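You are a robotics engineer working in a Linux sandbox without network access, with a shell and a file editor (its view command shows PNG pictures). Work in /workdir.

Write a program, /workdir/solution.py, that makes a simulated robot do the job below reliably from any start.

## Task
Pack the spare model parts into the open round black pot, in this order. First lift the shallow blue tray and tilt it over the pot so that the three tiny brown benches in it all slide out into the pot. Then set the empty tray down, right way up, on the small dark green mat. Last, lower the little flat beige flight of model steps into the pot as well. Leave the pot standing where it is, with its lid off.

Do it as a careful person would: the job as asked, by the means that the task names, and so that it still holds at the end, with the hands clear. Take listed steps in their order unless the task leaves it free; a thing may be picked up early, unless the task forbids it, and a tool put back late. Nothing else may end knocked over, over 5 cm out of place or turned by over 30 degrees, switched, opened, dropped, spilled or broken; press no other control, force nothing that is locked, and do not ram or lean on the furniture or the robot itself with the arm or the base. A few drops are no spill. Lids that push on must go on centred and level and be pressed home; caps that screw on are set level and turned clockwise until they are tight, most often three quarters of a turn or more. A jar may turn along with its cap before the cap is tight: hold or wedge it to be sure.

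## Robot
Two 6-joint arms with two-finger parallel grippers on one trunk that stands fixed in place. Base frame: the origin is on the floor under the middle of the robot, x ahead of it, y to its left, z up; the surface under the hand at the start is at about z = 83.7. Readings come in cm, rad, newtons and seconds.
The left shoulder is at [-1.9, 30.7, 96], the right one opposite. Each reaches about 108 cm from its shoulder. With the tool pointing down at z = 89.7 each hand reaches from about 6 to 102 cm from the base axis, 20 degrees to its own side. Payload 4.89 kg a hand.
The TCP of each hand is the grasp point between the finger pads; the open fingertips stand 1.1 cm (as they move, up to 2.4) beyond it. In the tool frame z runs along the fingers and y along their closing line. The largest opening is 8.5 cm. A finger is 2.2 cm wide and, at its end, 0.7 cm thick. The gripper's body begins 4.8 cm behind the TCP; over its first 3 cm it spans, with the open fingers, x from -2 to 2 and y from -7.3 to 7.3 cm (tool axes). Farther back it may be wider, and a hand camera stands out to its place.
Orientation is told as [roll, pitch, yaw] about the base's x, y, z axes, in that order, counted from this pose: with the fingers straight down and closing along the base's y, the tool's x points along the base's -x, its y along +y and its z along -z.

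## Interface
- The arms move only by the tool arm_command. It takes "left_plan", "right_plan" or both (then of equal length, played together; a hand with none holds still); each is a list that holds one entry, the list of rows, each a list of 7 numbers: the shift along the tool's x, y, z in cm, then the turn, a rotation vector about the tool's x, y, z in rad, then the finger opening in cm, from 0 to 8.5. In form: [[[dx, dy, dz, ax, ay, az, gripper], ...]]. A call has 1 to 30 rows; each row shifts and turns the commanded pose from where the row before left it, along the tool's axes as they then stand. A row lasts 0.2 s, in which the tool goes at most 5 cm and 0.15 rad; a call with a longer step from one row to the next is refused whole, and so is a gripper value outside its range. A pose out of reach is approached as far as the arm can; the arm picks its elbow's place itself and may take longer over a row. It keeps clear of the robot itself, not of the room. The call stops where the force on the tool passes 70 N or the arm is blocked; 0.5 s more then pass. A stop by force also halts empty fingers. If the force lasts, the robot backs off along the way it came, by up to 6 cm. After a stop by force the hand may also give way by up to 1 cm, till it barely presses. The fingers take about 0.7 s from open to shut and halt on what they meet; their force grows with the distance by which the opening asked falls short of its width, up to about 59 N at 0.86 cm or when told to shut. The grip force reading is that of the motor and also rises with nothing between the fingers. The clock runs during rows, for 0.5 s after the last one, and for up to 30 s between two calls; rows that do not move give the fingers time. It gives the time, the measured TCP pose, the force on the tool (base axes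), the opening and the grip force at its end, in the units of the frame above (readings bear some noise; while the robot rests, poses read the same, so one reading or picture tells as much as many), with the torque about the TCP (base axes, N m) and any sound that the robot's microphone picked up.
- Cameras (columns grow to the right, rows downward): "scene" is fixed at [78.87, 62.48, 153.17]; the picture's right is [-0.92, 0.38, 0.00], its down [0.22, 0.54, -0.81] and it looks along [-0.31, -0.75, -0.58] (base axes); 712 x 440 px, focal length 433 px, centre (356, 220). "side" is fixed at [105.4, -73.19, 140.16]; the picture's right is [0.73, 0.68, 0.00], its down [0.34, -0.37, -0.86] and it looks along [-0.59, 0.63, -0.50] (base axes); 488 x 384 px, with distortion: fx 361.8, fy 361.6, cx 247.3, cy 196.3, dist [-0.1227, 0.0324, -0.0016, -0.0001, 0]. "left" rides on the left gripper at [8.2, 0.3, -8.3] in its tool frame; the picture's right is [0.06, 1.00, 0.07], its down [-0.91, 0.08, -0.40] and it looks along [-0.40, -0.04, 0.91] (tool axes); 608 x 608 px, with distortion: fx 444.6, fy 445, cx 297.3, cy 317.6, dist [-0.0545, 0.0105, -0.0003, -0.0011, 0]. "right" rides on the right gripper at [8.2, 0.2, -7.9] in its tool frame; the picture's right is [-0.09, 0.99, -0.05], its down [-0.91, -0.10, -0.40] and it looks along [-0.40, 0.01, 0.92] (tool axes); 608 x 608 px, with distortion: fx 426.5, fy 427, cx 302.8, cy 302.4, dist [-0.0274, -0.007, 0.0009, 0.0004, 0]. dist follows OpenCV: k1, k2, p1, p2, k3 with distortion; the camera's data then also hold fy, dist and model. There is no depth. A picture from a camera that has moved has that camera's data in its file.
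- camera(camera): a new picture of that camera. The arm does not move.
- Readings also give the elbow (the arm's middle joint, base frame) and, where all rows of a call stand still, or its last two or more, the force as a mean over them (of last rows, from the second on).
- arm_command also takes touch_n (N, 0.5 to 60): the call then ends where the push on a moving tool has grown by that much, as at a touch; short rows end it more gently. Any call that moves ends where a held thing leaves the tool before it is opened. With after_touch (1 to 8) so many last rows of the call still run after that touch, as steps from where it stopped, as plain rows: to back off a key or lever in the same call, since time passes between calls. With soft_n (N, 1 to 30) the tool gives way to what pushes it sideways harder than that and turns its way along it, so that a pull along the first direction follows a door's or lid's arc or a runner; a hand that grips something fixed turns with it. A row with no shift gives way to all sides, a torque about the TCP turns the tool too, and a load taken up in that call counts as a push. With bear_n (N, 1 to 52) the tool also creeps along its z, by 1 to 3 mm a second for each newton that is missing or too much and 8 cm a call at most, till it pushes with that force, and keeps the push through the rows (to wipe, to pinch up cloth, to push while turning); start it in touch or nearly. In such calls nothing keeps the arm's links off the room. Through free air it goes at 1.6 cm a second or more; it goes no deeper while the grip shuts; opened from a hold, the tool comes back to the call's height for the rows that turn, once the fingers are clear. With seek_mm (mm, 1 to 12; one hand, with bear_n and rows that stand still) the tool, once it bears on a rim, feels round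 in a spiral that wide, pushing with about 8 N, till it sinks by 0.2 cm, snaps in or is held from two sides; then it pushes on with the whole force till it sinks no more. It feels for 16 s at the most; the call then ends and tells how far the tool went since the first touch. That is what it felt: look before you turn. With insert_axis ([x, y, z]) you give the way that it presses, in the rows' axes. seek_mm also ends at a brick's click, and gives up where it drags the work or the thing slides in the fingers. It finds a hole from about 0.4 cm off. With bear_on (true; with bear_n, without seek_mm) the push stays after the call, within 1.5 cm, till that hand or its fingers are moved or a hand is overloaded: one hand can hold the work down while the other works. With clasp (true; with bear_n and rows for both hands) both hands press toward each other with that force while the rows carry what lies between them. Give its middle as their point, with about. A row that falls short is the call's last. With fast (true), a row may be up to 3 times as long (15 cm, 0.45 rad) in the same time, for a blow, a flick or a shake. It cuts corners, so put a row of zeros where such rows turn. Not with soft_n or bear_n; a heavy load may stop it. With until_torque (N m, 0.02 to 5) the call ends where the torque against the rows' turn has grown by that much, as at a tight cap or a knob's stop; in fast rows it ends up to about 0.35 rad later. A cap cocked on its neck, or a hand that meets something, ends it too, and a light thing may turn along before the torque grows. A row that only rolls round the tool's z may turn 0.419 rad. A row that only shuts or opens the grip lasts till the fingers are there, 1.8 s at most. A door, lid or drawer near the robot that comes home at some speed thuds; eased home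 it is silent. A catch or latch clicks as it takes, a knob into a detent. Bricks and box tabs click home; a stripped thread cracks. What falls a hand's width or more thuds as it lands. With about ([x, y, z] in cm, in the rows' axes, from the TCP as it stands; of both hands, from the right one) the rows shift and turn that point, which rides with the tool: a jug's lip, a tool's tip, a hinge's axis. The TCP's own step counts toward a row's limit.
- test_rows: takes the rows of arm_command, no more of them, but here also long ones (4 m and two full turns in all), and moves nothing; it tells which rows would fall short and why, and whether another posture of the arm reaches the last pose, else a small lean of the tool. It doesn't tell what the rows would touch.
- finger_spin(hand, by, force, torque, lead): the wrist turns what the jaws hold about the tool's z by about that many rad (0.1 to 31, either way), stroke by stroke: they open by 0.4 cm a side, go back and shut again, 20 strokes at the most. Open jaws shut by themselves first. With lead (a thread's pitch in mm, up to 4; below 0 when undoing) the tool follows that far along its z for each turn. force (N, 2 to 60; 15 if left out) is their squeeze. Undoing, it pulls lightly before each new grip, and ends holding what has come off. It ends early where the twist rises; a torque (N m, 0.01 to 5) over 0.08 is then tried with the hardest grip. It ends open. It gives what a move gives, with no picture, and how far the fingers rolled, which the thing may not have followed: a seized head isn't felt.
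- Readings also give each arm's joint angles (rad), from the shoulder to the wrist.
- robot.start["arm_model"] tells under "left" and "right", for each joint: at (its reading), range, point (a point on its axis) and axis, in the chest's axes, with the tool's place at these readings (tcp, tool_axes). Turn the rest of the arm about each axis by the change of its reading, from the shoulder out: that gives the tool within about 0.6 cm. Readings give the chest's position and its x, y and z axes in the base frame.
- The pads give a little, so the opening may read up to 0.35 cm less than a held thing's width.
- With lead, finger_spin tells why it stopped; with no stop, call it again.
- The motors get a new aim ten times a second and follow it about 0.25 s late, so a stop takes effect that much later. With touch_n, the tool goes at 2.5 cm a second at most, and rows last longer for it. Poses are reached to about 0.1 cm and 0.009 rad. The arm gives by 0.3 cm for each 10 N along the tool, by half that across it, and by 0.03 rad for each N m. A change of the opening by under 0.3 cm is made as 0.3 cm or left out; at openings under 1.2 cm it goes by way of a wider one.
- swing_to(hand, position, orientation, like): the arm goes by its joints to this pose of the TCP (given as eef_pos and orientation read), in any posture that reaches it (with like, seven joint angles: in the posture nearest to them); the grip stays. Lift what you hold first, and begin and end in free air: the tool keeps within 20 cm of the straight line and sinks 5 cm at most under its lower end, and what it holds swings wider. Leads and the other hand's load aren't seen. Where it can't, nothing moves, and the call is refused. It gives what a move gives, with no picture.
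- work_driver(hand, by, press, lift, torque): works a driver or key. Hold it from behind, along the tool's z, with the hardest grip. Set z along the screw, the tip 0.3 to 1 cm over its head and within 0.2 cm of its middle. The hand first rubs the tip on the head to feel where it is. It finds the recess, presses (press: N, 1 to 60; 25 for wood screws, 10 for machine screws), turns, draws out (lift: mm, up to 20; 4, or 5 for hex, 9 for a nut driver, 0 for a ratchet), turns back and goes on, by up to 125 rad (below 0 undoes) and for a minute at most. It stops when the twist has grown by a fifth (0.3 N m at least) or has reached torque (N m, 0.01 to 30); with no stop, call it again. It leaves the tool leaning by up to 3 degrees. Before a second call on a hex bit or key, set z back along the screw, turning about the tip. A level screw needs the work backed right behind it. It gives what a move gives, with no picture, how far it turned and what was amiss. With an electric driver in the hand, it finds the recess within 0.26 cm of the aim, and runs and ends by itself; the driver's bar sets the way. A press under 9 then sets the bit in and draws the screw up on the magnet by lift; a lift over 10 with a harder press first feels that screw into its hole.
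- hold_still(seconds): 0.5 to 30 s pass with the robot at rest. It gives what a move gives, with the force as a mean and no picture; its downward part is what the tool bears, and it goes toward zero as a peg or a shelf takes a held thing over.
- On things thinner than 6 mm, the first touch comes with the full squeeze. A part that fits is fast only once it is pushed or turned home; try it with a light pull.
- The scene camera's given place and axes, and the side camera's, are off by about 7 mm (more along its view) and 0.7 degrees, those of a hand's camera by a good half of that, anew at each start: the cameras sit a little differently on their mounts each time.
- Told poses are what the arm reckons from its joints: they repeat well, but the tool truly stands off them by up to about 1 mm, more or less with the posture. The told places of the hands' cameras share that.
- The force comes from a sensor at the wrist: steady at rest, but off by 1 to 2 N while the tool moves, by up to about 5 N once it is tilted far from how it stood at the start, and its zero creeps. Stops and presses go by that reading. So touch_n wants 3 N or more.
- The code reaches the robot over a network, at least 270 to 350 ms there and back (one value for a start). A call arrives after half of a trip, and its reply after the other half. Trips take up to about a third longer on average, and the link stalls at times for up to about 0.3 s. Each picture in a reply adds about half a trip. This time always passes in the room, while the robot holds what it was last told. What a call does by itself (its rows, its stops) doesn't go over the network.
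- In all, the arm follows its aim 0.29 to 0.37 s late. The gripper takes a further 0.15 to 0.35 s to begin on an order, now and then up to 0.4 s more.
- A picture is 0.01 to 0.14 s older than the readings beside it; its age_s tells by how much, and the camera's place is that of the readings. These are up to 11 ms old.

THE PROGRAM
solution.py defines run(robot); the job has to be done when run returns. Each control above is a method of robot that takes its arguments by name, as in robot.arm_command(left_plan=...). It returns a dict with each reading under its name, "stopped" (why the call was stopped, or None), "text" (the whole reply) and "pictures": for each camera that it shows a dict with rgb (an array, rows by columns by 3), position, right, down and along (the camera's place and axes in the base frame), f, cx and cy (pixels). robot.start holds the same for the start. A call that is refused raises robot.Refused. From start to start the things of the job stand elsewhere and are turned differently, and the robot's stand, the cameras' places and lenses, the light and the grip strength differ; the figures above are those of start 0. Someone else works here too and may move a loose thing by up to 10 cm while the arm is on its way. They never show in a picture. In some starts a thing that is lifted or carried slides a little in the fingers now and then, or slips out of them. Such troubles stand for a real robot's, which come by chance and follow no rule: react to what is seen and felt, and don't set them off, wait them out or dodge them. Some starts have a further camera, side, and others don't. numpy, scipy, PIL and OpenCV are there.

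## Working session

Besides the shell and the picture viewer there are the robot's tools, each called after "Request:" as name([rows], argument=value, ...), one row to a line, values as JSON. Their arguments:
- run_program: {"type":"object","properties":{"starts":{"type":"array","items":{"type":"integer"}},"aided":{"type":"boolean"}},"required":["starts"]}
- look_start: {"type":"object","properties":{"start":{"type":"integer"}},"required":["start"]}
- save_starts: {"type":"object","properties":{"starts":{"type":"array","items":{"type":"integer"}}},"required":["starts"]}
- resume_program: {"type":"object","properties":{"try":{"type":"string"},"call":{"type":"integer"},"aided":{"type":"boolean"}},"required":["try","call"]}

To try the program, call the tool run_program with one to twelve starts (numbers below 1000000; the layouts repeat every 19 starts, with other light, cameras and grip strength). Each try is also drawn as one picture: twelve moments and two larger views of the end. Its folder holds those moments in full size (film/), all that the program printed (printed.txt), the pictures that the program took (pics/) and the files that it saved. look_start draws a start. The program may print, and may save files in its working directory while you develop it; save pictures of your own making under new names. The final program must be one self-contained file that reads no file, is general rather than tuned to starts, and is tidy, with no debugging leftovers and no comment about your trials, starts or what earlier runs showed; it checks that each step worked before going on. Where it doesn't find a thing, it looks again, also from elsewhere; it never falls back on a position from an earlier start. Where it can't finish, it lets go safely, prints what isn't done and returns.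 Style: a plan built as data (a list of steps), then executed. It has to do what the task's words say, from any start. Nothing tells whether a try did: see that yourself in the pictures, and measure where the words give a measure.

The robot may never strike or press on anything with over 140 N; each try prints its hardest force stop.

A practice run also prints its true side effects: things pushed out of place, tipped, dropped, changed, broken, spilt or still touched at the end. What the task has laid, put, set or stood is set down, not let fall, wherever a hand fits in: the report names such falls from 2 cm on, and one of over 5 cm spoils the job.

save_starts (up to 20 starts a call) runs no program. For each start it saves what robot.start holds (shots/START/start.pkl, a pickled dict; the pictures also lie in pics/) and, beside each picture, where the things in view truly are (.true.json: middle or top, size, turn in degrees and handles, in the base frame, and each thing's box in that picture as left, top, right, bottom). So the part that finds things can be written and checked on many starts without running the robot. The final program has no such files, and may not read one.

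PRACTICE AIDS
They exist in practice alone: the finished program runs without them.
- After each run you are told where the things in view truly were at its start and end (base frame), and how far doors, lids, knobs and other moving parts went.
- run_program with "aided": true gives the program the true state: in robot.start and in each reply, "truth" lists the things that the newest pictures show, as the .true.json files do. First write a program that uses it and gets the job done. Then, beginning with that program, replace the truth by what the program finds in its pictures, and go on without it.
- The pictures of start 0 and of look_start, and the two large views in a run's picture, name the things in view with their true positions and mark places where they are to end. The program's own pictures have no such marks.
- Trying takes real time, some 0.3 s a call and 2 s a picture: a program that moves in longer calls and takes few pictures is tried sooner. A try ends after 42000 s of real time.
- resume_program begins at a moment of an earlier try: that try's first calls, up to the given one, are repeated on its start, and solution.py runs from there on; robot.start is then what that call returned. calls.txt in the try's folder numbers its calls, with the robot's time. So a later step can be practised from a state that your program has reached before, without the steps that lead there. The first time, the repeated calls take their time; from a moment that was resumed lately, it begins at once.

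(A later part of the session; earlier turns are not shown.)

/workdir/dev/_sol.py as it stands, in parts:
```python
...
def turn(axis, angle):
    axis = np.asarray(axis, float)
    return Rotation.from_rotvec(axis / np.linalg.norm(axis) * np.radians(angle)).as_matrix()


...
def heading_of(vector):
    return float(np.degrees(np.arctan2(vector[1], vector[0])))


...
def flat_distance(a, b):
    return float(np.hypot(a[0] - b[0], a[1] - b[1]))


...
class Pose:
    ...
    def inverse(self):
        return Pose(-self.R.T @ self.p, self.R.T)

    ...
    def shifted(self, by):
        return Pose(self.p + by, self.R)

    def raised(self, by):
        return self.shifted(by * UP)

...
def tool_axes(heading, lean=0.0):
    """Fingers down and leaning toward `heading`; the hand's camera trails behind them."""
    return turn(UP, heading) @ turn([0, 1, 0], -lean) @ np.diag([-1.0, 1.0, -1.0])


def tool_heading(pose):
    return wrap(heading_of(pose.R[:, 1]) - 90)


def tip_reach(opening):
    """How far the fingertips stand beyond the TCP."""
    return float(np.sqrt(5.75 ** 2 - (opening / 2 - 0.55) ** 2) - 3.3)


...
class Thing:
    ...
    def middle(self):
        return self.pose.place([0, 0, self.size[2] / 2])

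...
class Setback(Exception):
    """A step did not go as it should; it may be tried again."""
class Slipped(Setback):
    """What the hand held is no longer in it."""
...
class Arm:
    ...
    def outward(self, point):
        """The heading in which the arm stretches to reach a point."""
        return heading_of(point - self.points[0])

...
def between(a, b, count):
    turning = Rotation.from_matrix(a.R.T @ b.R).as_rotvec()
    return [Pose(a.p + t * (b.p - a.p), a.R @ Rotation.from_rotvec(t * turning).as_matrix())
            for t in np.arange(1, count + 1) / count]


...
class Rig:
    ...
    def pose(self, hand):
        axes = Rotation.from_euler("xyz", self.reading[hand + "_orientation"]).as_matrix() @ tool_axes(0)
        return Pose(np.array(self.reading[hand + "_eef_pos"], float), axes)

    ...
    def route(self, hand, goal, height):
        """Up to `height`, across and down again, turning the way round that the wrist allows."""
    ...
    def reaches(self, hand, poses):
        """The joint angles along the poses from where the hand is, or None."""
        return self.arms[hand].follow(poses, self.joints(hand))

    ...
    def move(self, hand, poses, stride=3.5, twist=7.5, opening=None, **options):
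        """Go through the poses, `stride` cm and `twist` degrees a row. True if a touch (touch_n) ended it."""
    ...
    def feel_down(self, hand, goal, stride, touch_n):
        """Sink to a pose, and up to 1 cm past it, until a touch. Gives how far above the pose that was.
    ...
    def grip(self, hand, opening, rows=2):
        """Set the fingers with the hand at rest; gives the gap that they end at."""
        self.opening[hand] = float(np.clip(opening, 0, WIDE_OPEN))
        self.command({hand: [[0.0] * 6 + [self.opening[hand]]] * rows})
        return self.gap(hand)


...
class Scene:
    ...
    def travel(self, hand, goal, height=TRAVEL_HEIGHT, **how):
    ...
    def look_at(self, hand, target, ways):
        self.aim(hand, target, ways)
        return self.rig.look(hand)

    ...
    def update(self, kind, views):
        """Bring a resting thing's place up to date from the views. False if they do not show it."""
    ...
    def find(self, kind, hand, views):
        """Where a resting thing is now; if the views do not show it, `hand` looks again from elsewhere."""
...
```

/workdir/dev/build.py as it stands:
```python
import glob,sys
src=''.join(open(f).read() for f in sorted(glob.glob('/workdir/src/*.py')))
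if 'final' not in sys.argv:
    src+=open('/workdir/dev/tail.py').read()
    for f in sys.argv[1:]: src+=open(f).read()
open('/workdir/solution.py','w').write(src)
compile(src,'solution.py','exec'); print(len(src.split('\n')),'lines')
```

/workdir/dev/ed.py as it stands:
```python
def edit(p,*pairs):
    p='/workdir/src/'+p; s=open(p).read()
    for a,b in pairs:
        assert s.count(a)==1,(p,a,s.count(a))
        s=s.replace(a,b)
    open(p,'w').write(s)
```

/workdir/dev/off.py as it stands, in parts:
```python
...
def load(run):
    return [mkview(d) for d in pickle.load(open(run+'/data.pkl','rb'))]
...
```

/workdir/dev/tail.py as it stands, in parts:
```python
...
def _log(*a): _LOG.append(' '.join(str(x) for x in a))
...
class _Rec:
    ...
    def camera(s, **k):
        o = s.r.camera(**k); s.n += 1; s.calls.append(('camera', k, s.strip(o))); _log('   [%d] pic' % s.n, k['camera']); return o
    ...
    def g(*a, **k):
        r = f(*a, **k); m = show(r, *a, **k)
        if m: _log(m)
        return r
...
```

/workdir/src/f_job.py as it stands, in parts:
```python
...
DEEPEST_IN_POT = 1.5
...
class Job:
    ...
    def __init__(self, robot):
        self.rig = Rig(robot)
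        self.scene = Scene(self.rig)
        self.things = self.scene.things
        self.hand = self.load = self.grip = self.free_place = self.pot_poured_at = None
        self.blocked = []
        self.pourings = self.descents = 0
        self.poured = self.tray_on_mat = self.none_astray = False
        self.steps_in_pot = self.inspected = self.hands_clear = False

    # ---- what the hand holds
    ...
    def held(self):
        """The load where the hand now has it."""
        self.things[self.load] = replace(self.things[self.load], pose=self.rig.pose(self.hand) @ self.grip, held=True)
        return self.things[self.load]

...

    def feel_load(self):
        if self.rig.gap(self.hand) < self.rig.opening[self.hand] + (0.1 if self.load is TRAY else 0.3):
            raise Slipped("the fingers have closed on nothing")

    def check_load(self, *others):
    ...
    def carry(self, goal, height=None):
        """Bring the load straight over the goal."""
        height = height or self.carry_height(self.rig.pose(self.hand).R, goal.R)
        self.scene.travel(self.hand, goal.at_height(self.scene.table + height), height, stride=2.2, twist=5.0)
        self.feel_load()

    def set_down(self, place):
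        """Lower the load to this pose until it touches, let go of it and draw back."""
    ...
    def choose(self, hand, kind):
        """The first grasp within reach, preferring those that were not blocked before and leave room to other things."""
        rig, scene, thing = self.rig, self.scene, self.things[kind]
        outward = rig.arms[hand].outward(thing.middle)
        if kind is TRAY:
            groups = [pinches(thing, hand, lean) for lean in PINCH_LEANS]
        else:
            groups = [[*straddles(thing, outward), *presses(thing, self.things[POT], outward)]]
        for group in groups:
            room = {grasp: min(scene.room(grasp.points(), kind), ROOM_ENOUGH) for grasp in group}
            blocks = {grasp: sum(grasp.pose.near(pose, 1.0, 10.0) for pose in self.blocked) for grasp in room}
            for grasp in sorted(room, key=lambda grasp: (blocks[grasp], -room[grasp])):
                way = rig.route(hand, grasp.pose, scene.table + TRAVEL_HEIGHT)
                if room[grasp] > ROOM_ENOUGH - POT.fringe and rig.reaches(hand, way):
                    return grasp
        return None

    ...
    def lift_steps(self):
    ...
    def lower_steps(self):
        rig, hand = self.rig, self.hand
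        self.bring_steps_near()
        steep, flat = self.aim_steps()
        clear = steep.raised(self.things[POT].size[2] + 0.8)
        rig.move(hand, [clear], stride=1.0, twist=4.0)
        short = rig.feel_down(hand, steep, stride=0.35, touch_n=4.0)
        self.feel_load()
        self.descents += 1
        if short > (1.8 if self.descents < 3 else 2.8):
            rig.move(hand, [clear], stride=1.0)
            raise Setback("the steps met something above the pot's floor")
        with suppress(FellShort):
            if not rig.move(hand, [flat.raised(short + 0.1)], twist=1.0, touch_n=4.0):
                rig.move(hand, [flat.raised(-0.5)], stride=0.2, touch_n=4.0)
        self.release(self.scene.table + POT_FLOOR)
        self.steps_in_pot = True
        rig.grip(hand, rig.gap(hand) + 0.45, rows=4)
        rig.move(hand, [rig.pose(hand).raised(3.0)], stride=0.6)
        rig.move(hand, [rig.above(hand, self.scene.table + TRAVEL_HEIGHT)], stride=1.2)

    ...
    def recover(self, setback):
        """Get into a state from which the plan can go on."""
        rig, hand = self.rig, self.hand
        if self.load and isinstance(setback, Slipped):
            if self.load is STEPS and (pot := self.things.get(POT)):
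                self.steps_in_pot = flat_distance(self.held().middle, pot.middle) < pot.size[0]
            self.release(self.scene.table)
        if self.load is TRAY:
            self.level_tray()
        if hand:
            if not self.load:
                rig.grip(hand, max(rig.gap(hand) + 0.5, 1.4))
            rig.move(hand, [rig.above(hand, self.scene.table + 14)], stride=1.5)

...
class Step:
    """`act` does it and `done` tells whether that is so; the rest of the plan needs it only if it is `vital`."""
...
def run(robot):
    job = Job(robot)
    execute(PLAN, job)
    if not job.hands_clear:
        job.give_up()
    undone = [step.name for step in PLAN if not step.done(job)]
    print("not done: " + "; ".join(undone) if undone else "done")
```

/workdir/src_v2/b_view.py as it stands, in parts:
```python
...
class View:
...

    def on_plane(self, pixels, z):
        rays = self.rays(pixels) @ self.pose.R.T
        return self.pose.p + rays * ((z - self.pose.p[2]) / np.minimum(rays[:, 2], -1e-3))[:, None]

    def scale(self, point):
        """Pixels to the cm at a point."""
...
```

Request:
resume_program(try="029_start53", call=81, aided=true)

```text
start 53: the program ran to its end; ended at 157 s after 6 calls; force stops 0; side effects: model entrance steps was let fall 3 cm into its place; picture: runs/032_start53/film.png
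truly, at the start (base frame, cm): parts tray middle [62.1, 4.3, 84.8], turned -86.0 degrees; airbrush cleaning pot middle [59.0, -22.4, 87.1], turned -72.0 degrees; model waiting bench middle [60.6, 4.2, 84.5], turned -86.0 degrees; model waiting bench middle [63.6, 4.4, 84.5], turned -86.0 degrees; model waiting bench middle [62.1, 4.3, 84.5], turned -86.0 degrees; small craft mat middle [84.8, -1.6, 83.8], turned -86.0 degrees; model entrance steps middle [58.8, 49.9, 84.1], turned 128.0 degrees
truly, at the end (base frame, cm): parts tray middle [85.0, -1.5, 85.2], turned -85.0 degrees; airbrush cleaning pot middle [59.0, -22.4, 87.1], turned -72.0 degrees; model waiting bench middle [59.0, -20.7, 84.3], turned 58.0 degrees; model waiting bench middle [59.4, -24.8, 84.2], turned -40.0 degrees; model waiting bench middle [57.2, -21.4, 84.3], turned 102.0 degrees; small craft mat middle [84.8, -1.6, 83.8], turned -86.0 degrees; model entrance steps middle [59.3, 39.6, 84.1], turned 160.0 degrees; notched model roof middle [83.1, 43.3, 84.6], turned -80.0 degrees; magnifier middle [85.2, 15.1, 89.3], turned to -0.3 degrees (shut -5.0, open 95.0); spare-clamp wing nut middle [91.9, 24.7, 90.1], turned to 0.0 degrees (shut -180.0, open 90.0); green circuit board middle [84.3, 55.4, 83.6], turned -119.0 degrees; magnifier wing nut middle [91.2, 15.2, 92.6], turned to 0.0 degrees (shut -180.0, open 90.0); stand cross bar middle [93.6, 17.1, 91.5], turned to 0.0 degrees (shut -60.0, open 60.0); helping-hands stand middle [93.7, 16.0, 88.9], turned -87.0 degrees; bar wing nut middle [95.0, 18.0, 91.9], turned to -0.0 degrees (shut -180.0, open 90.0); clip wing nut middle [93.8, 10.7, 93.5], turned to 0.0 degrees (shut -180.0, open 90.0)
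truly, parts that move: magnifier turns from -5 (shut) to 95 (open) degrees: -0.2 at the start, -0.3 to -0.2 on the way, -0.3 at the end; magnifier wing nut turns from -180 (shut) to 90 (open) degrees: 0 at the start, 0 to 0 on the way, 0 at the end; clip arm turns from -60 (shut) to 60 (open) degrees: -0 at the start, -0 to -0 on the way, -0 at the end; clip wing nut turns from -180 (shut) to 90 (open) degrees: 0 at the start, 0 to 0 on the way, 0 at the end; crocodile clip turns from 0 (shut) to 26 (open) degrees: -0 at the start, -0 to -0 on the way, -0 at the end; stand cross bar turns from -60 (shut) to 60 (open) degrees: 0 at the start, 0 to 0 on the way, 0 at the end; spare-clamp wing nut turns from -180 (shut) to 90 (open) degrees: 0 at the start, 0 to 0 on the way, 0 at the end; bar wing nut turns from -180 (shut) to 90 (open) degrees: -0 at the start, -0 to -0 on the way, -0 at the end
[60.37, 47.74, 85.74] 4.24 
[60.34, 47.74, 88.64] 4.24 
[61.01, 32.93, 90.05] 0.0 the held thing left the tool; 
[([59.3, 39.6, 84.1], 0)]
```

Request:
resume_program(try="029_start59", call=83, aided=true)

```text
start 59: the program ran to its end; ended at 166 s after 8 calls; force stops 0; side effects: none; picture: runs/033_start59/film.png
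truly, at the start (base frame, cm): parts tray middle [58.2, -0.6, 76.6], turned -88.0 degrees; airbrush cleaning pot middle [52.0, -27.1, 78.5], turned 82.0 degrees; model waiting bench middle [56.9, -0.7, 76.3], turned -88.0 degrees; model waiting bench middle [59.6, -0.6, 76.3], turned -88.0 degrees; model waiting bench middle [58.3, -0.6, 76.3], turned -88.0 degrees; small craft mat middle [77.8, -6.8, 75.7], turned -88.0 degrees; model entrance steps middle [49.3, 35.3, 75.9], turned 67.0 degrees; cleaning pot lid middle [61.8, -39.6, 79.5], turned -88.0 degrees
truly, at the end (base frame, cm): parts tray middle [77.7, -6.8, 76.9], turned -88.0 degrees; airbrush cleaning pot middle [52.0, -27.1, 78.5], turned 82.0 degrees; model waiting bench middle [49.2, -26.8, 76.0], turned -88.0 degrees; model waiting bench middle [50.1, -27.3, 76.0], turned 103.0 degrees; model waiting bench middle [47.0, -28.9, 76.3], turned -62.0 degrees; small craft mat middle [77.8, -6.8, 75.7], turned -88.0 degrees; model entrance steps middle [56.7, 0.6, 80.1], turned -39.0 degrees; magnifier middle [78.9, 7.8, 80.6], turned to -0.3 degrees (shut -5.0, open 95.0); magnifier wing nut middle [84.1, 7.6, 83.4], turned to 0.0 degrees (shut -180.0, open 90.0); clip wing nut middle [86.2, 3.6, 84.2], turned to 0.0 degrees (shut -180.0, open 90.0); helping-hands stand middle [86.4, 8.2, 80.2], turned -90.0 degrees; blue strip lead middle [87.2, -3.1, 79.7]; stand cross bar middle [86.3, 9.2, 82.5], turned to 0.0 degrees (shut -60.0, open 60.0); clip arm middle [87.8, 2.7, 86.7], turned to -0.0 degrees (shut -60.0, open 60.0); crocodile clip middle [88.7, 2.4, 87.3], turned to -0.1 degrees (shut 0.0, open 26.0); wired light strip middle [89.0, 1.9, 89.1], turned -95.0 degrees
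truly, parts that move: magnifier wing nut turns from -180 (shut) to 90 (open) degrees: 0 at the start, 0 to 0 on the way, 0 at the end; magnifier turns from -5 (shut) to 95 (open) degrees: -0.2 at the start, -0.3 to -0.2 on the way, -0.3 at the end; spare-clamp wing nut turns from -180 (shut) to 90 (open) degrees: 0 at the start, 0 to 0 on the way, 0 at the end; spare clamp pin turns from -50 (shut) to 50 (open) degrees: -0 at the start, -0 to -0 on the way, -0 at the end; stand cross bar turns from -60 (shut) to 60 (open) degrees: 0 at the start, 0 to 0 on the way, 0 at the end; bar wing nut turns from -180 (shut) to 90 (open) degrees: 0 at the start, 0 to 0 on the way, 0 at the end; clip arm turns from -60 (shut) to 60 (open) degrees: -0 at the start, -0 to -0 on the way, -0 at the end; crocodile clip turns from 0 (shut) to 26 (open) degrees: -0.1 at the start, -0.1 to -0.1 on the way, -0.1 at the end
[56.94, 35.82, 77.67] 3.72 
[56.92, 35.82, 80.65] 3.72 
[58.29, -0.63, 81.84] 3.72 
[58.3, -0.62, 81.85] 3.72 
[([56.7, 0.6, 80.1], 0)]
```

Request:
resume_program(try="029_start55", call=103, aided=true)

```text
start 55: the program ran to its end; ended at 189 s after 6 calls; force stops 0; side effects: model entrance steps was let fall 4 cm into its place; picture: runs/034_start55/film.png
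truly, at the start (base frame, cm): parts tray middle [59.1, 4.6, 78.8], turned -88.0 degrees; airbrush cleaning pot middle [63.5, -16.6, 80.7], turned 128.0 degrees; model waiting bench middle [57.8, 4.5, 78.5], turned -88.0 degrees; model waiting bench middle [60.4, 4.6, 78.5], turned -88.0 degrees; model waiting bench middle [59.1, 4.6, 78.5], turned -88.0 degrees; small craft mat middle [78.9, -1.4, 77.9], turned -88.0 degrees; model entrance steps middle [59.2, 32.3, 78.1], turned 101.0 degrees; cleaning pot lid middle [63.1, -34.8, 81.8], turned -88.0 degrees; magnifier middle [79.8, 13.4, 82.9], turned to -0.2 degrees (shut -5.0, open 95.0)
truly, at the end (base frame, cm): parts tray middle [79.1, -1.4, 79.1], turned -87.0 degrees; airbrush cleaning pot middle [63.5, -16.6, 80.7], turned 128.0 degrees; model waiting bench middle [64.7, -18.0, 78.2], turned -7.0 degrees; model waiting bench middle [63.9, -16.8, 78.9], turned 11.0 degrees; model waiting bench middle [65.4, -17.6, 78.6], turned 93.0 degrees; small craft mat middle [78.9, -1.4, 77.9], turned -88.0 degrees; model entrance steps middle [58.6, 19.4, 78.1], turned 139.0 degrees; magnifier middle [79.8, 13.4, 82.8], turned to -0.4 degrees (shut -5.0, open 95.0); helping-hands stand middle [87.4, 13.8, 82.5], turned -89.0 degrees; stand cross bar middle [87.3, 14.8, 84.8], turned to 0.0 degrees (shut -60.0, open 60.0); clip arm middle [88.9, 8.3, 89.0], turned to -0.0 degrees (shut -60.0, open 60.0); blue strip lead middle [88.1, 2.2, 82.0]; notched model roof middle [78.8, 38.3, 78.6], turned -82.0 degrees; wired light strip middle [90.1, 7.5, 91.4], turned -94.0 degrees; yellow strip lead middle [90.0, -3.8, 85.3]; pliers handle middle [87.8, -9.7, 80.3], turned to 34.0 degrees (shut 0.0, open 50.0)
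truly, parts that move: magnifier turns from -5 (shut) to 95 (open) degrees: -0.2 at the start, -0.4 to -0.2 on the way, -0.4 at the end; magnifier wing nut turns from -180 (shut) to 90 (open) degrees: 0 at the start, 0 to 0 on the way, 0 at the end; spare-clamp wing nut turns from -180 (shut) to 90 (open) degrees: 0 at the start, 0 to 0 on the way, 0 at the end; spare clamp pin turns from -50 (shut) to 50 (open) degrees: -0 at the start, -0 to -0 on the way, -0 at the end; stand cross bar turns from -60 (shut) to 60 (open) degrees: 0 at the start, 0 to 0 on the way, 0 at the end; clip arm turns from -60 (shut) to 60 (open) degrees: -0 at the start, -0 to -0 on the way, -0 at the end; clip wing nut turns from -180 (shut) to 90 (open) degrees: 0 at the start, 0 to 0 on the way, 0 at the end; bar wing nut turns from -180 (shut) to 90 (open) degrees: 0 at the start, 0 to 0 on the way, 0 at the end
[59.65, 30.33, 79.91] 3.75 
[59.66, 30.35, 82.9] 3.75 
[59.31, 13.6, 84.11] 0.0 the held thing left the tool; 
[([58.6, 19.4, 78.1], 0)]
```

```bash
cd /workdir; cat > dev/x_back.py <<'E'

def _stand(job):
    rig, scene = job.rig, job.scene
    if not job.load: job.lift_steps()
    hand = job.hand; out = rig.arms[hand].outward(job.free_place)
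    tool = job.grip.inverse()
    place = Pose(job.free_place, turn(UP, out - tool_heading(tool)))
    job.carry(place @ tool, 6.5); job.set_down(place)
    for _ in range(2):
        steps = scene.find(STEPS, hand, [scene.look_at(hand, job.things[STEPS].middle, FROM_NEAR)])
    back = heading_of(-steps.pose.R[:, 1])
    for heading, a, b in ((back, 40, -50), (back + 180, -50, 40)):
        th = np.radians(abs(a))
        tips = steps.pose.place([0, -steps.size[1] / 2 + 0.15 + 1.1 * np.cos(th), 0.15 + 1.1 * np.sin(th)])
        R = tool_axes(heading, a); g = Pose(tips - tip_reach(steps.size[0]) * R[:, 2], R)
        R2 = tool_axes(heading, b)
        if rig.reaches(hand, rig.route(hand, g, scene.table + 13) + between(g, Pose(g.p, R2), 4)): break
    else: raise Setback('no reach for standing')
    scene.travel(hand, g.raised(3), 13.0, opening=8.5, stride=2.5)
    rig.move(hand, [g], stride=0.3)
    _log('ends gap', rig.grip(hand, steps.size[0] - 0.9))
    edge = steps.pose.place([0, -steps.size[1] / 2, 0])
    poses = [(Pose(edge, turn(steps.pose.R[:, 0], t)) @ g.shifted(-edge)).raised(0.8) for t in range(0, 91, 10)]
    rig.move(hand, poses, twist=5.0)
    rig.feel_down(hand, poses[-1].raised(-0.8), 0.2, 3.5)
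    rig.grip(hand, 8.5); rig.move(hand, [rig.pose(hand).raised(10)], stride=1.0)
    for _ in range(2):
        steps = scene.find(STEPS, hand, [scene.look_at(hand, job.things[STEPS].middle, FROM_NEAR)])
    print('stood', steps.kind is STEPS_ON_BACK); job.stood = True
def _exp(job):
    rig = job.rig; out = []
    job.n = getattr(job, 'n', 0) + 1
    try:
        job.lift_steps(); h = job.hand; home = rig.pose(h).raised(1)
        for i in range(6):
            o = rig.robot.camera(camera=h)
            T = o['truth']; T = T if isinstance(T, list) else T.get('things', T)
            for t in T:
                if 'steps' in t['name']: out.append('%.1f/%.1f' % (rig.pose(h).inverse().place(t['centre'])[2], rig.gap(h)))
            rig.move(h, [home.shifted([0, 5 * (-1) ** i, 0])], stride=2.2)
        rig.move(h, [home]); rig.feel_down(h, home.raised(-4), 0.25, 3.5)
        job.things[STEPS] = replace(job.held(), held=False); job.load = None
        rig.grip(h, 3); rig.move(h, [home.raised(8)], stride=1.0)
    finally: print(*out)
PLAN[5:5] = [Step('stand', _stand, lambda j: hasattr(j, 'stood'), 8), Step('exp', _exp, lambda j: getattr(j, 'n', 0) >= 3, 5)]
E
python3 dev/build.py dev/x_back.py
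```

```text
1694 lines
```

Request:
run_program(starts=[51], aided=true)

```text
start 51: the program ran to its end; ended at 441 s after 247 calls; force stops 1, the hardest at 70 N; side effects: none; picture: runs/035_start51/film.png
truly, at the start (base frame, cm): parts tray middle [63.1, -5.0, 84.1], turned -91.0 degrees; airbrush cleaning pot middle [63.9, -24.4, 86.2], turned 83.0 degrees; model waiting bench middle [61.7, -4.9, 83.7], turned -91.0 degrees; model waiting bench middle [64.6, -5.0, 83.7], turned -91.0 degrees; model waiting bench middle [63.1, -5.0, 83.7], turned -91.0 degrees; small craft mat middle [84.8, -13.0, 83.1], turned -91.0 degrees; model entrance steps middle [53.3, 20.8, 83.4], turned 46.0 degrees
truly, at the end (base frame, cm): parts tray middle [84.5, -13.0, 84.5], turned -91.0 degrees; airbrush cleaning pot middle [63.7, -24.4, 86.2], turned 82.0 degrees; model waiting bench middle [60.7, -25.1, 83.4], turned -19.0 degrees; model waiting bench middle [57.5, -24.7, 83.5], turned 101.0 degrees; model waiting bench middle [58.5, -24.3, 83.4], turned -89.0 degrees; small craft mat middle [84.8, -13.0, 83.0], turned -91.0 degrees; model entrance steps middle [62.1, -23.7, 84.3], turned -46.0 degrees; cleaning pot lid middle [64.9, -48.9, 87.4], turned -91.0 degrees
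truly, parts that move: magnifier turns from -5 (shut) to 95 (open) degrees: -0.1 at the start, -0.2 to -0.1 on the way, -0.2 at the end; spare-clamp wing nut turns from -180 (shut) to 90 (open) degrees: 0 at the start, 0 to 0 on the way, 0 at the end; spare clamp pin turns from -50 (shut) to 50 (open) degrees: -0 at the start, -0 to -0 on the way, -0 at the end; magnifier wing nut turns from -180 (shut) to 90 (open) degrees: 0 at the start, 0 to 0 on the way, 0 at the end; clip arm turns from -60 (shut) to 60 (open) degrees: -0 at the start, -0 to -0 on the way, -0 at the end; pliers handle turns from 0 (shut) to 50 (open) degrees: 34 at the start, 34 to 34 on the way, 34 at the end; stand cross bar turns from -60 (shut) to 60 (open) degrees: 0 at the start, 0 to 0 on the way, 0 at the end; clip wing nut turns from -180 (shut) to 90 (open) degrees: 0 at the start, 0 to 0 on the way, 0 at the end
stood True
0.4/1.2 0.4/1.2 0.4/1.2
exp: stopped in row 5 (left hand): the force on the tool passed its limit at 70 N (the readings are from after the stop); the commanded pose is now the measured one
0.4/1.2 0.3/1.2 0.4/1.2 0.3/1.2 0.4/1.2 0.5/1.2
exp: it slipped out of the fingers
0.4/1.2 0.4/1.2 0.4/1.2 0.4/1.2 0.4/1.2 0.4/1.2
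exp: it slipped out of the fingers
lower the steps into the pot: it slipped out of the fingers
done
```

```bash
cd /workdir && sed -n '/PRINT stood/,/== check the res/p' runs/035_start51/log.txt | grep -v ' pic \|update True' | cut -c1-150 | head -120
```

```text
PRINT stood True
== exp
   [113] t219 left 10 [ 41.5   15.14 115.36] [ -0. -35. -40.] F [ 0.6  0.9 -0.1] gap 8.47  
   [115] t224 right 18 [ 40.04 -42.12 118.43] [1. 0. 0.] F [-0.1  0.4  0.1] gap 8.53  
 rest right
   [116] t230 left 20 [63.99 -1.29 90.72] [-0. -1. 34.] F [ 0.4  0.1 -1. ] gap 2.84  
   [119] t232 left 2 [63.76 -1.22 90.02] [-0.  0. 34.] F [ 0.1  0.3 -0.1] gap 2.84  
   [120] t238 left 24 [63.73 -1.16 85.15] [ 0.  0. 34.] F [-0.3  0.2  0.2] gap 2.84 eft hand): the force on the tool changed b 
   [122] t240 left 1 [63.73 -1.16 85.15] [ 0.  0. 34.] F [-0.3  0.2  0.2] gap 2.84  
   [123] t241 left 2 [63.71 -1.16 85.23] [ 0.  0. 34.] F [ 0.  -0.6  0.4] gap 1.25  
   [125] t244 left 3 [63.71 -1.2  88.22] [ 0.  0. 34.] F [ 0.   0.  -0.8] gap 1.25  
 held moved [-0.1  -0.07  0.31] 2.3deg steps p[61.74 -2.5  88.08] yaw 32.9 tilt 2.3 size[7.56 1.23 4.02] sup 0.96 fill 1.00 seen 0.37
   [128] t246 left 3 [63.7   3.77 89.2 ] [ 0.  0. 34.] F [ 0.  -0.6 -0.5] gap 1.19  
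   [130] t249 left 5 [63.74 -6.17 89.17] [ 0.  0. 34.] F [ 0.2  0.6 -1.4] gap 1.19  
   [132] t252 left 5 [63.66  2.43 89.28] [ 0.  0. 34.] F [ 0.  -0.7  3.8] gap 1.19 ft hand): the force on the tool passed its ['stops so far: 1, the h
PRINT 0.4/1.2 0.4/1.2 0.4/1.2
PRINT exp: stopped in row 5 (left hand): the force on the tool passed its limit at 70 N (the readings are from after the stop); the commanded pose is 
   [133] t254 left 5 [63.71  2.43 96.77] [ 0.  0. 34.] F [-0.7  0.2 -1.6] gap 0.43  ['stops so far: 1, the hardest at 70 N']
== exp
   [135] t257 left 10 [ 63.38  -1.97 104.33] [-0. -1. -0.] F [ 0.9  0.5 -1.6] gap 8.47  ['stops so far: 1, the hardest at 70 N']
 held moved [ 0. -0. -0.] 0.0deg steps p[61.74 -2.5  88.08] yaw 32.9 tilt 2.3 size[7.56 1.23 4.02] sup 0.00 fill 0.00 seen 1.00
 held moved [ 0. -0. -0.] 0.0deg steps p[61.74 -2.5  88.08] yaw -147.1 tilt 2.3 size[7.56 1.23 4.02] sup 0.00 fill 0.00 seen 1.00
   [137] t262 left 12 [64.16  3.17 90.39] [-0. -0. 35.] F [ 0.   0.2 -0.2] gap 2.61  ['stops so far: 1, the hardest at 70 N']
   [140] t265 left 2 [63.99  3.2  89.93] [-0. -0. 35.] F [0.5 0.5 0. ] gap 2.61  ['stops so far: 1, the hardest at 70 N']
   [141] t270 left 24 [64.02  3.18 85.16] [ 0.  0. 35.] F [ 0.4  0.3 -0.5] gap 2.61 eft hand): the force on the tool changed b ['stops so far: 1, the 
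   [143] t272 left 1 [64.02  3.18 85.16] [ 0.  0. 35.] F [ 0.7  0.4 -0.7] gap 2.61  ['stops so far: 1, the hardest at 70 N']
   [144] t274 left 2 [64.02  3.18 85.21] [ 0.  0. 35.] F [ 0.4  0.5 -0.6] gap 1.19  ['stops so far: 1, the hardest at 70 N']
   [146] t276 left 3 [64.    3.21 88.19] [ 0.  0. 35.] F [ 0.   0.1 -1.2] gap 1.19  ['stops so far: 1, the hardest at 70 N']
 held moved [ 0.1   0.07 -0.26] 3.9deg steps p[61.98  1.84 87.5 ] yaw 35.4 tilt 3.9 size[7.56 1.23 4.01] sup 0.99 fill 0.99 seen 0.41
   [149] t279 left 3 [63.99  8.22 89.21] [ 0.  0. 35.] F [-0.3 -0.6 -0.8] gap 1.19  ['stops so far: 1, the hardest at 70 N']
   [151] t282 left 5 [64.08 -1.78 89.22] [ 0.  0. 35.] F [ 0.5  0.5 -0.6] gap 1.19  ['stops so far: 1, the hardest at 70 N']
   [153] t284 left 5 [63.87  8.21 89.13] [ 0.  0. 35.] F [ 0.8 -0.6 -0.8] gap 1.19  ['stops so far: 1, the hardest at 70 N']
   [155] t287 left 5 [64.1  -1.79 89.19] [ 0.  0. 35.] F [-0.5  0.7 -1. ] gap 1.19  ['stops so far: 1, the hardest at 70 N']
   [157] t290 left 5 [63.96  8.23 89.26] [ 1.  0. 35.] F [-0.2 -0.2 -0.2] gap 1.19  ['stops so far: 1, the hardest at 70 N']
   [159] t292 left 5 [64.01 -1.83 89.15] [ 0.  0. 35.] F [ 0.   0.2 -1.1] gap 1.19  ['stops so far: 1, the hardest at 70 N']
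   [160] t294 left 2 [64.06  3.26 89.21] [ 0.  0. 35.] F [-0.9 -1.4 -0.3] gap 0.43 ft hand): the held thing left the tool; th ['stops so far: 1, the h
PRINT 0.4/1.2 0.3/1.2 0.4/1.2 0.3/1.2 0.4/1.2 0.5/1.2
PRINT exp: it slipped out of the fingers
   [161] t296 left 2 [64.05  3.25 89.22] [ 0.  0. 35.] F [-1.1 -1.1 -0.1] gap 1.45  ['stops so far: 1, the hardest at 70 N']
   [162] t298 left 6 [64.    3.26 96.8 ] [ 0.  0. 35.] F [ 0.3 -0.2 -2. ] gap 1.45  ['stops so far: 1, the hardest at 70 N']
== exp
   [164] t301 left 10 [ 63.73   2.4  101.06] [ 0. -1.  0.] F [ 0.6  0.3 -1. ] gap 8.53  ['stops so far: 1, the hardest at 70 N']
   [166] t306 left 12 [64.42  2.39 90.35] [ 0. -0. 36.] F [ 0.4  0.3 -0.6] gap 2.67  ['stops so far: 1, the hardest at 70 N']
   [169] t308 left 1 [64.32  2.54 89.88] [ 0.  0. 36.] F [-0.3  0.   0.1] gap 2.67  ['stops so far: 1, the hardest at 70 N']
   [170] t314 left 23 [64.33  2.51 85.16] [ 0.  0. 36.] F [ 0.1 -0.6  0.5] gap 2.64 eft hand): the force on the tool changed b ['stops so far: 1, the 
   [172] t316 left 1 [64.33  2.51 85.16] [ 0.  0. 36.] F [ 0.3 -0.9 -0.4] gap 2.64  ['stops so far: 1, the hardest at 70 N']
   [173] t317 left 2 [64.33  2.5  85.21] [ 0.  0. 36.] F [ 0.3 -0.6  0.2] gap 1.19  ['stops so far: 1, the hardest at 70 N']
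   [175] t320 left 3 [64.3   2.5  88.17] [ 0.  0. 36.] F [ 0.3 -0.1 -1.7] gap 1.19  ['stops so far: 1, the hardest at 70 N']
 held moved [0.03 0.02 0.04] 1.4deg steps p[62.2   0.97 87.78] yaw 36.4 tilt 1.4 size[7.56 1.23 4.01] sup 0.99 fill 0.99 seen 0.40
   [178] t322 left 3 [64.28  7.44 89.21] [ 0.  0. 36.] F [ 0.6 -1.1 -1.3] gap 1.19  ['stops so far: 1, the hardest at 70 N']
   [180] t325 left 5 [64.3  -2.43 89.1 ] [ 0.  0. 36.] F [-0.3  0.5 -0.8] gap 1.19  ['stops so far: 1, the hardest at 70 N']
   [182] t328 left 5 [64.26  7.48 89.15] [ 0.  0. 36.] F [ 0.1 -0.7 -0.8] gap 1.19  ['stops so far: 1, the hardest at 70 N']
   [184] t330 left 5 [64.36 -2.49 89.17] [ 0.  0. 36.] F [ 0.8 -0.5 -1.4] gap 1.19  ['stops so far: 1, the hardest at 70 N']
   [186] t333 left 5 [64.29  7.5  89.16] [ 0.  0. 36.] F [-0.2 -0.6 -0.8] gap 1.19  ['stops so far: 1, the hardest at 70 N']
   [188] t335 left 5 [64.27 -2.3  89.16] [ 0.  0. 36.] F [-0.2 -0.1  0. ] gap 0.32 ft hand): the held thing left the tool; th ['stops so far: 1, the h
PRINT 0.4/1.2 0.4/1.2 0.4/1.2 0.4/1.2 0.4/1.2 0.4/1.2
PRINT exp: it slipped out of the fingers
   [189] t337 left 2 [64.26 -2.33 89.16] [ 0.  0. 36.] F [ 0.5 -0.1 -0.4] gap 1.45  ['stops so far: 1, the hardest at 70 N']
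   [190] t339 left 6 [64.24 -2.29 96.81] [ 0.  0. 36.] F [ 0.5 -0.1 -1. ] gap 1.45  ['stops so far: 1, the hardest at 70 N']
== lift the steps
   [192] t343 left 10 [ 63.93  -3.3  100.99] [ 0. -2.  0.] F [-0.1  0.2 -0.7] gap 8.53  ['stops so far: 1, the hardest at 70 N']
   [194] t347 left 12 [67.01  1.67 90.06] [ 0.  0. 30.] F [-0.2 -0.1 -0.7] gap 5.45  ['stops so far: 1, the hardest at 70 N']
   [197] t350 left 2 [66.83  1.59 89.54] [ 0. -0. 30.] F [-0.2  0.4 -0.6] gap 5.45  ['stops so far: 1, the hardest at 70 N']
   [198] t355 left 23 [66.86  1.61 84.8 ] [ 0. -0. 30.] F [-0.9 -0.3  0.2] gap 5.45 eft hand): the force on the tool changed b ['stops so far: 1, the 
   [200] t357 left 1 [66.86  1.61 85.01] [ 0. -0. 30.] F [-0.5 -0.6 -1.4] gap 5.45  ['stops so far: 1, the hardest at 70 N']
   [201] t359 left 2 [66.87  1.61 85.05] [ 0.  0. 30.] F [-0.5  0.3  0. ] gap 4.15  ['stops so far: 1, the hardest at 70 N']
   [203] t361 left 3 [66.87  1.62 88.  ] [ 0.  0. 30.] F [ 0.   0.3 -1.8] gap 4.15  ['stops so far: 1, the hardest at 70 N']
 held moved [-0.03 -0.02  0.01] 0.5deg steps p[64.55  0.27 86.35] yaw -150.1 tilt 0.5 size[7.29 4.21 1.23] sup 0.99 fill 1.00 seen 0.66
== lower the steps into the pot
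   [206] t366 right 14 [ 56.12 -40.85 120.84] [  0. -23.  70.] F [-0.9 -1.7 -0.5] gap 8.53  ['stops so far: 1, the hardest at 70 N']
 held moved [-0.01 -0.01  0.04] 0.5deg steps p[64.54  0.26 86.39] yaw -150.1 tilt 1.0 size[7.29 4.21 1.23] sup 0.98 fill 1.00 seen 1.12
   [209] t369 left 22 [66.79  1.45 96.98] [-0.  0. 29.] F [ 0.2  0.4 -0.8] gap 3.13 ft hand): the held thing left the tool; th ['stops so far: 1, the 
PRINT lower the steps into the pot: it slipped out of the fingers
   [210] t371 left 2 [66.79  1.44 96.98] [-0.  0. 29.] F [ 0.   0.4 -0.6] gap 3.65  ['stops so far: 1, the hardest at 70 N']
   [211] t372 left 1 [66.79  1.44 96.98] [-0.  0. 29.] F [ 0.1  0.3 -0.5] gap 3.65  ['stops so far: 1, the hardest at 70 N']
== lift the steps
   [213] t375 left 6 [66.1   0.64 99.7 ] [ 0. -2.  0.] F [-0.2  0.1 -0.6] gap 8.53  ['stops so far: 1, the hardest at 70 N']
   [215] t379 left 9 [69.13  0.91 87.16] [ -0.   0. -13.] F [-0.3 -0.1 -0.6] gap 5.6  ['stops so far: 1, the hardest at 70 N']
   [218] t381 left 1 [68.96  0.96 86.74] [ -0.   0. -13.] F [ 0.5  0.8 -0.9] gap 5.6  ['stops so far: 1, the hardest at 70 N']
   [219] t384 left 12 [68.97  0.93 84.76] [ -0.   0. -13.] F [ 0.   0.1 -0.1] gap 5.6 eft hand): the force on the tool changed b ['stops so far: 1, th
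   [221] t386 left 1 [68.96  0.92 84.96] [ -0.   0. -13.] F [-0.4  0.4 -0.9] gap 5.6  ['stops so far: 1, the hardest at 70 N']
   [222] t389 left 2 [68.98  0.93 85.02] [ -0.   0. -13.] F [-0.2  0.1 -0.6] gap 4.15  ['stops so far: 1, the hardest at 70 N']
   [224] t391 left 3 [68.98  0.94 88.03] [ -0.   0. -13.] F [-0.1  1.2 -1.1] gap 4.15  ['stops so far: 1, the hardest at 70 N']
 held moved [ 0.03 -0.01 -0.07] 0.2deg steps p[66.55  1.5  86.34] yaw 167.2 tilt 0.2 size[7.3  4.2  1.23] sup 0.98 fill 0.93 seen 0.64
== lower the steps into the pot
 held moved [-0.03  0.01  0.12] 1.3deg steps p[66.52  1.51 86.45] yaw 167.2 tilt 1.1 size[7.3  4.2  1.23] sup 0.98 fill 0.93 seen 1.10
   [228] t398 left 22 [ 62.43 -24.87  97.09] [  0. -31. -42.] F [ 0.4  0.7 -0.6] gap 4.15  ['stops so far: 1, the hardest at 70 N']
 held moved [ 0.01 -0.01 -0.03] 0.9deg steps p[ 61.45 -23.97  94.41] yaw 138.2 tilt 30.9 size[7.3  4.2  1.23] sup 0.96 fill 0.96 seen 0.81
   [231] t401 left 2 [ 62.51 -24.73  95.91] [ -0. -30. -42.] F [0.2 0.4 0.3] gap 4.15  ['stops so far: 1, the hardest at 70 N']
   [232] t406 left 25 [ 62.56 -24.77  88.91] [ -0. -30. -42.] F [0.4 0.  1.2] gap 4.15 eft hand): the force on the tool changed b ['stops so far: 1, t
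   [233] t408 left 5 [ 62.54 -24.76  88.91] [ -0. -30. -42.] F [-0.3 -0.5  1.4] gap 4.15 ft hand): the force on the tool changed by ['stops so far: 1,
   [234] t411 left 12 [ 62.96 -25.12  87.98] [  0. -18. -42.] F [ 0.1 -0.2  0.6] gap 4.15  ['stops so far: 1, the hardest at 70 N']
   [235] t412 left 7 [ 62.96 -25.1   87.99] [  0. -18. -42.] F [-0.3  0.3  1.6] gap 4.15 ft hand): the force on the tool changed by ['stops so far: 1,
   [236] t415 left 4 [ 62.95 -25.11  88.  ] [  0. -18. -42.] F [-0.1 -0.1  0.2] gap 4.61  ['stops so far: 1, the hardest at 70 N']
   [237] t417 left 5 [ 62.99 -25.15  90.98] [  0. -18. -42.] F [-0.3  0.8 -0.6] gap 4.61  ['stops so far: 1, the hardest at 70 N']
   [238] t419 left 8 [ 63.   -25.2   99.76] [  0. -18. -42.] F [ 0.  -0.3 -0.9] gap 4.61  ['stops so far: 1, the hardest at 70 N']
== check the result
```

```bash
cd /workdir; cp -r src src_v3; cd dev && python3 - <<'E'
from ed import edit
edit('f_job.py',
('''    def feel_load(self):
        if self.rig.gap(self.hand) < self.rig.opening[self.hand] + (0.1 if self.load is TRAY else 0.3):
            raise Slipped("the fingers have closed on nothing")
''','''    def fingers_empty(self):
        return self.rig.gap(self.hand) < self.rig.opening[self.hand] + (0.1 if self.load is TRAY else 0.3)

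    def feel_load(self):
        if self.fingers_empty():
            raise Slipped("the fingers have closed on nothing")
'''),
('''        if self.load and isinstance(setback, Slipped):
            if self.load is STEPS and (pot := self.things.get(POT)):
                self.steps_in_pot = flat_distance(self.held().middle, pot.middle) < pot.size[0]
''','''        if self.load and (isinstance(setback, Slipped) or self.fingers_empty()):
            if self.load is STEPS and (pot := self.things.get(POT)):
                self.steps_in_pot = flat_distance(self.held().middle, pot.middle) < pot.size[0]
                self.steps_fell = self.held().middle[2] > pot.top[2] - DEEPEST_IN_POT
'''),
('''        self.steps_in_pot = self.inspected = self.hands_clear = False
''','''        self.steps_in_pot = self.steps_fell = self.inspected = self.hands_clear = False
'''),
('''        self.steps_in_pot = True
        rig.grip''','''        self.steps_in_pot, self.steps_fell = True, False
        rig.grip'''),
('''    print("not done: "''','''    if job.steps_in_pot and job.steps_fell:
        undone.append("set the steps down gently (they slipped and fell into the pot)")
    print("not done: "'''),
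('''"""The first grasp within reach, preferring those that were not blocked before and leave room to other things."""''',
 '''"""The first grasp within reach, preferring those not blocked before and clear of other things."""'''),
)
E
cd .. && python3 dev/build.py final && awk 'length>120{print FILENAME": "FNR}' solution.py; python3 - <<'E'
import ast,collections,re
src=open('/workdir/solution.py').read(); t=ast.parse(src)
words=collections.Counter(re.findall(r'[A-Za-z_]\w*',src))
loads=collections.Counter(); stores=set()
for n in ast.walk(t):
    if isinstance(n,ast.Name): (loads.update([n.id]) if isinstance(n.ctx,ast.Load) else stores.add(n.id))
    if isinstance(n,ast.Attribute): (loads.update([n.attr]) if isinstance(n.ctx,ast.Load) else stores.add(n.attr))
    if isinstance(n,(ast.FunctionDef,ast.ClassDef)): stores.add(n.name)
    if isinstance(n,ast.alias): stores.add(n.asname or n.name)
print('never loaded',[s for s in stores if not loads[s]])
for f in ast.walk(t):
    if isinstance(f,ast.FunctionDef):
        L={n.id for n in ast.walk(f) if isinstance(n,ast.Name) and isinstance(n.ctx,ast.Load)}
        S={n.id for n in ast.walk(f) if isinstance(n,ast.Name) and isinstance(n.ctx,ast.Store)}|{a.arg for a in f.args.args}
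        if S-L-{'_','self'}: print(f.name,S-L-{'_','self'})
import builtins
args={a.arg for f in ast.walk(t) if isinstance(f,ast.arguments) for a in f.args+f.kwonlyargs+[x for x in (f.vararg,f.kwarg) if x]}|{h.name for h in ast.walk(t) if isinstance(h,ast.ExceptHandler)}
print('undefined',{n.id for n in ast.walk(t) if isinstance(n,ast.Name)}-stores-args-set(dir(builtins)))
E
```

```text
1593 lines
never loaded ['run', '_', '__init__', 'on_plane', '__matmul__']
undefined set()
```

```bash
cd /workdir/dev && python3 - <<'E'
from ed import edit
edit('b_view.py',
('''    def on_plane(self, pixels, z):
        rays = self.rays(pixels) @ self.pose.R.T
        return self.pose.p + rays * ((z - self.pose.p[2]) / np.minimum(rays[:, 2], -1e-3))[:, None]

''',''))
E
cd .. && python3 dev/build.py final && grep -n '#' solution.py | grep -v -- '-----' ; grep -n 'open(\|pickle\|truth\|print(' solution.py; md5sum solution.py
```

```text
1589 lines
835:# A sweep aims both cameras so far ahead and to the side, from such a distance and from several sides.
839:# Ways of looking at a point: distance, heading (toward the other hand's side), slant off the vertical.
1129:    # ---- what the hand holds
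1210:    # ---- reaching for things
1261:    # ---- the tray
1399:    # ---- the steps
1492:    # ---- beginning, end and setbacks
1575:            print(f"{step.name}: {trouble}")
1588:    print("not done: " + "; ".join(undone) if undone else "done")
fd27e603c2af40f903488f8b895f505d  solution.py
```

Request:
run_program(starts=[65])

```text
start 65: the program ran to its end; ended at 226 s after 121 calls; force stops 0; side effects: model entrance steps was let fall 10 cm into its place; picture: runs/036_start65/film.png
truly, at the start (base frame, cm): parts tray middle [55.2, -9.6, 85.2], turned -97.0 degrees; airbrush cleaning pot middle [55.2, -40.5, 87.5], turned 77.0 degrees; model waiting bench middle [53.8, -9.5, 84.9], turned -97.0 degrees; model waiting bench middle [56.8, -9.8, 84.9], turned -97.0 degrees; model waiting bench middle [55.3, -9.6, 84.9], turned -97.0 degrees; small craft mat middle [76.7, -20.0, 84.2], turned -97.0 degrees; model entrance steps middle [70.1, 27.4, 84.5], turned 69.0 degrees; cleaning pot lid middle [52.6, -55.0, 88.7], turned -97.0 degrees
truly, at the end (base frame, cm): parts tray middle [76.4, -20.0, 85.7], turned -97.0 degrees; airbrush cleaning pot middle [55.2, -40.5, 87.5], turned 77.0 degrees; model waiting bench middle [56.5, -41.3, 84.7], turned 111.0 degrees; small craft mat middle [76.7, -20.0, 84.2], turned -97.0 degrees; model entrance steps middle [53.8, -39.5, 85.5], turned -113.0 degrees; cleaning pot lid middle [52.6, -55.0, 88.7], turned -97.0 degrees
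truly, parts that move: clip arm turns from -60 (shut) to 60 (open) degrees: -0 at the start, -0 to -0 on the way, -0 at the end; crocodile clip turns from 0 (shut) to 26 (open) degrees: -0 at the start, -0 to -0 on the way, -0 at the end; clip wing nut turns from -180 (shut) to 90 (open) degrees: 0 at the start, 0 to 0 on the way, 0 at the end; magnifier wing nut turns from -180 (shut) to 90 (open) degrees: 0 at the start, 0 to 0 on the way, 0 at the end; magnifier turns from -5 (shut) to 95 (open) degrees: -0.2 at the start, -0.3 to -0.2 on the way, -0.3 at the end; pliers handle turns from 0 (shut) to 50 (open) degrees: 34 at the start, 34 to 34 on the way, 34 at the end; spare-clamp wing nut turns from -180 (shut) to 90 (open) degrees: 0 at the start, 0 to 0 on the way, 0 at the end; spare clamp pin turns from -50 (shut) to 50 (open) degrees: -0 at the start, -0 to -0 on the way, -0 at the end
lower the steps into the pot: it slipped out of the fingers
lower the steps into the pot: it slipped out of the fingers
not done: set the steps down gently (they slipped and fell into the pot)
```

```bash
cd /workdir; ls runs/036_start65; sed -n '78,121p' runs/036_start65/calls.txt | tr '\n' '|'; echo; for f in $(ls runs/036_start65/pics/*.json | grep -v true | tail -16); do python3 -c "
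import json,sys; j=json.load(open('$f')); print('$f'[-15:], [round(x,1) for x in j['position']])"; done
```

```text
calls.txt
film
film.png
pics
printed.txt
solution.py
78 147.1 s camera|79 147.6 s camera|80 149.3 s arm_command|81 152.4 s arm_command|82 152.8 s camera|83 154.3 s arm_command|84 156.9 s arm_command|85 157.3 s camera|86 159.1 s arm_command|87 159.4 s camera|88 163.2 s arm_command|89 164.7 s arm_command|90 166.9 s arm_command|91 167.3 s test_rows|92 169.5 s arm_command|93 169.8 s camera|94 173.7 s arm_command|95 174.1 s camera|96 174.6 s camera|97 176.2 s arm_command|98 179.4 s arm_command|99 179.7 s camera|100 181.1 s arm_command|101 182.9 s arm_command|102 183.3 s camera|103 185.1 s arm_command|104 185.5 s camera|105 190.3 s arm_command|106 190.6 s test_rows|107 194.5 s arm_command|108 194.8 s camera|109 195.4 s camera|110 200.5 s arm_command|111 202.4 s arm_command|112 203.6 s arm_command|113 210.6 s arm_command|114 211.0 s test_rows|115 214.8 s arm_command|116 215.2 s camera|117 215.7 s test_rows|118 218.7 s arm_command|119 219.1 s camera|120 221.5 s arm_command|121 226.1 s arm_command|
/096_right.json [32.2, -42.3, 128.2]
s/099_left.json [61.1, 27.1, 96.4]
/100_right.json [32.2, -42.3, 128.2]
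s/103_left.json [61.1, 27.2, 93.7]
s/107_left.json [61.1, 27.2, 94.0]
s/109_left.json [61.1, 27.2, 97.0]
s/116_left.json [51.0, 13.4, 108.6]
s/118_left.json [54.1, 15.7, 96.5]
/119_right.json [32.2, -42.3, 128.2]
s/123_left.json [54.0, 15.6, 93.7]
s/126_left.json [54.0, 15.6, 94.0]
s/128_left.json [54.0, 15.6, 97.0]
/133_right.json [43.6, -66.7, 126.7]
s/134_left.json [50.0, -3.4, 98.4]
/143_right.json [51.9, -40.1, 114.9]
/146_right.json [69.3, -20.3, 114.9]
```

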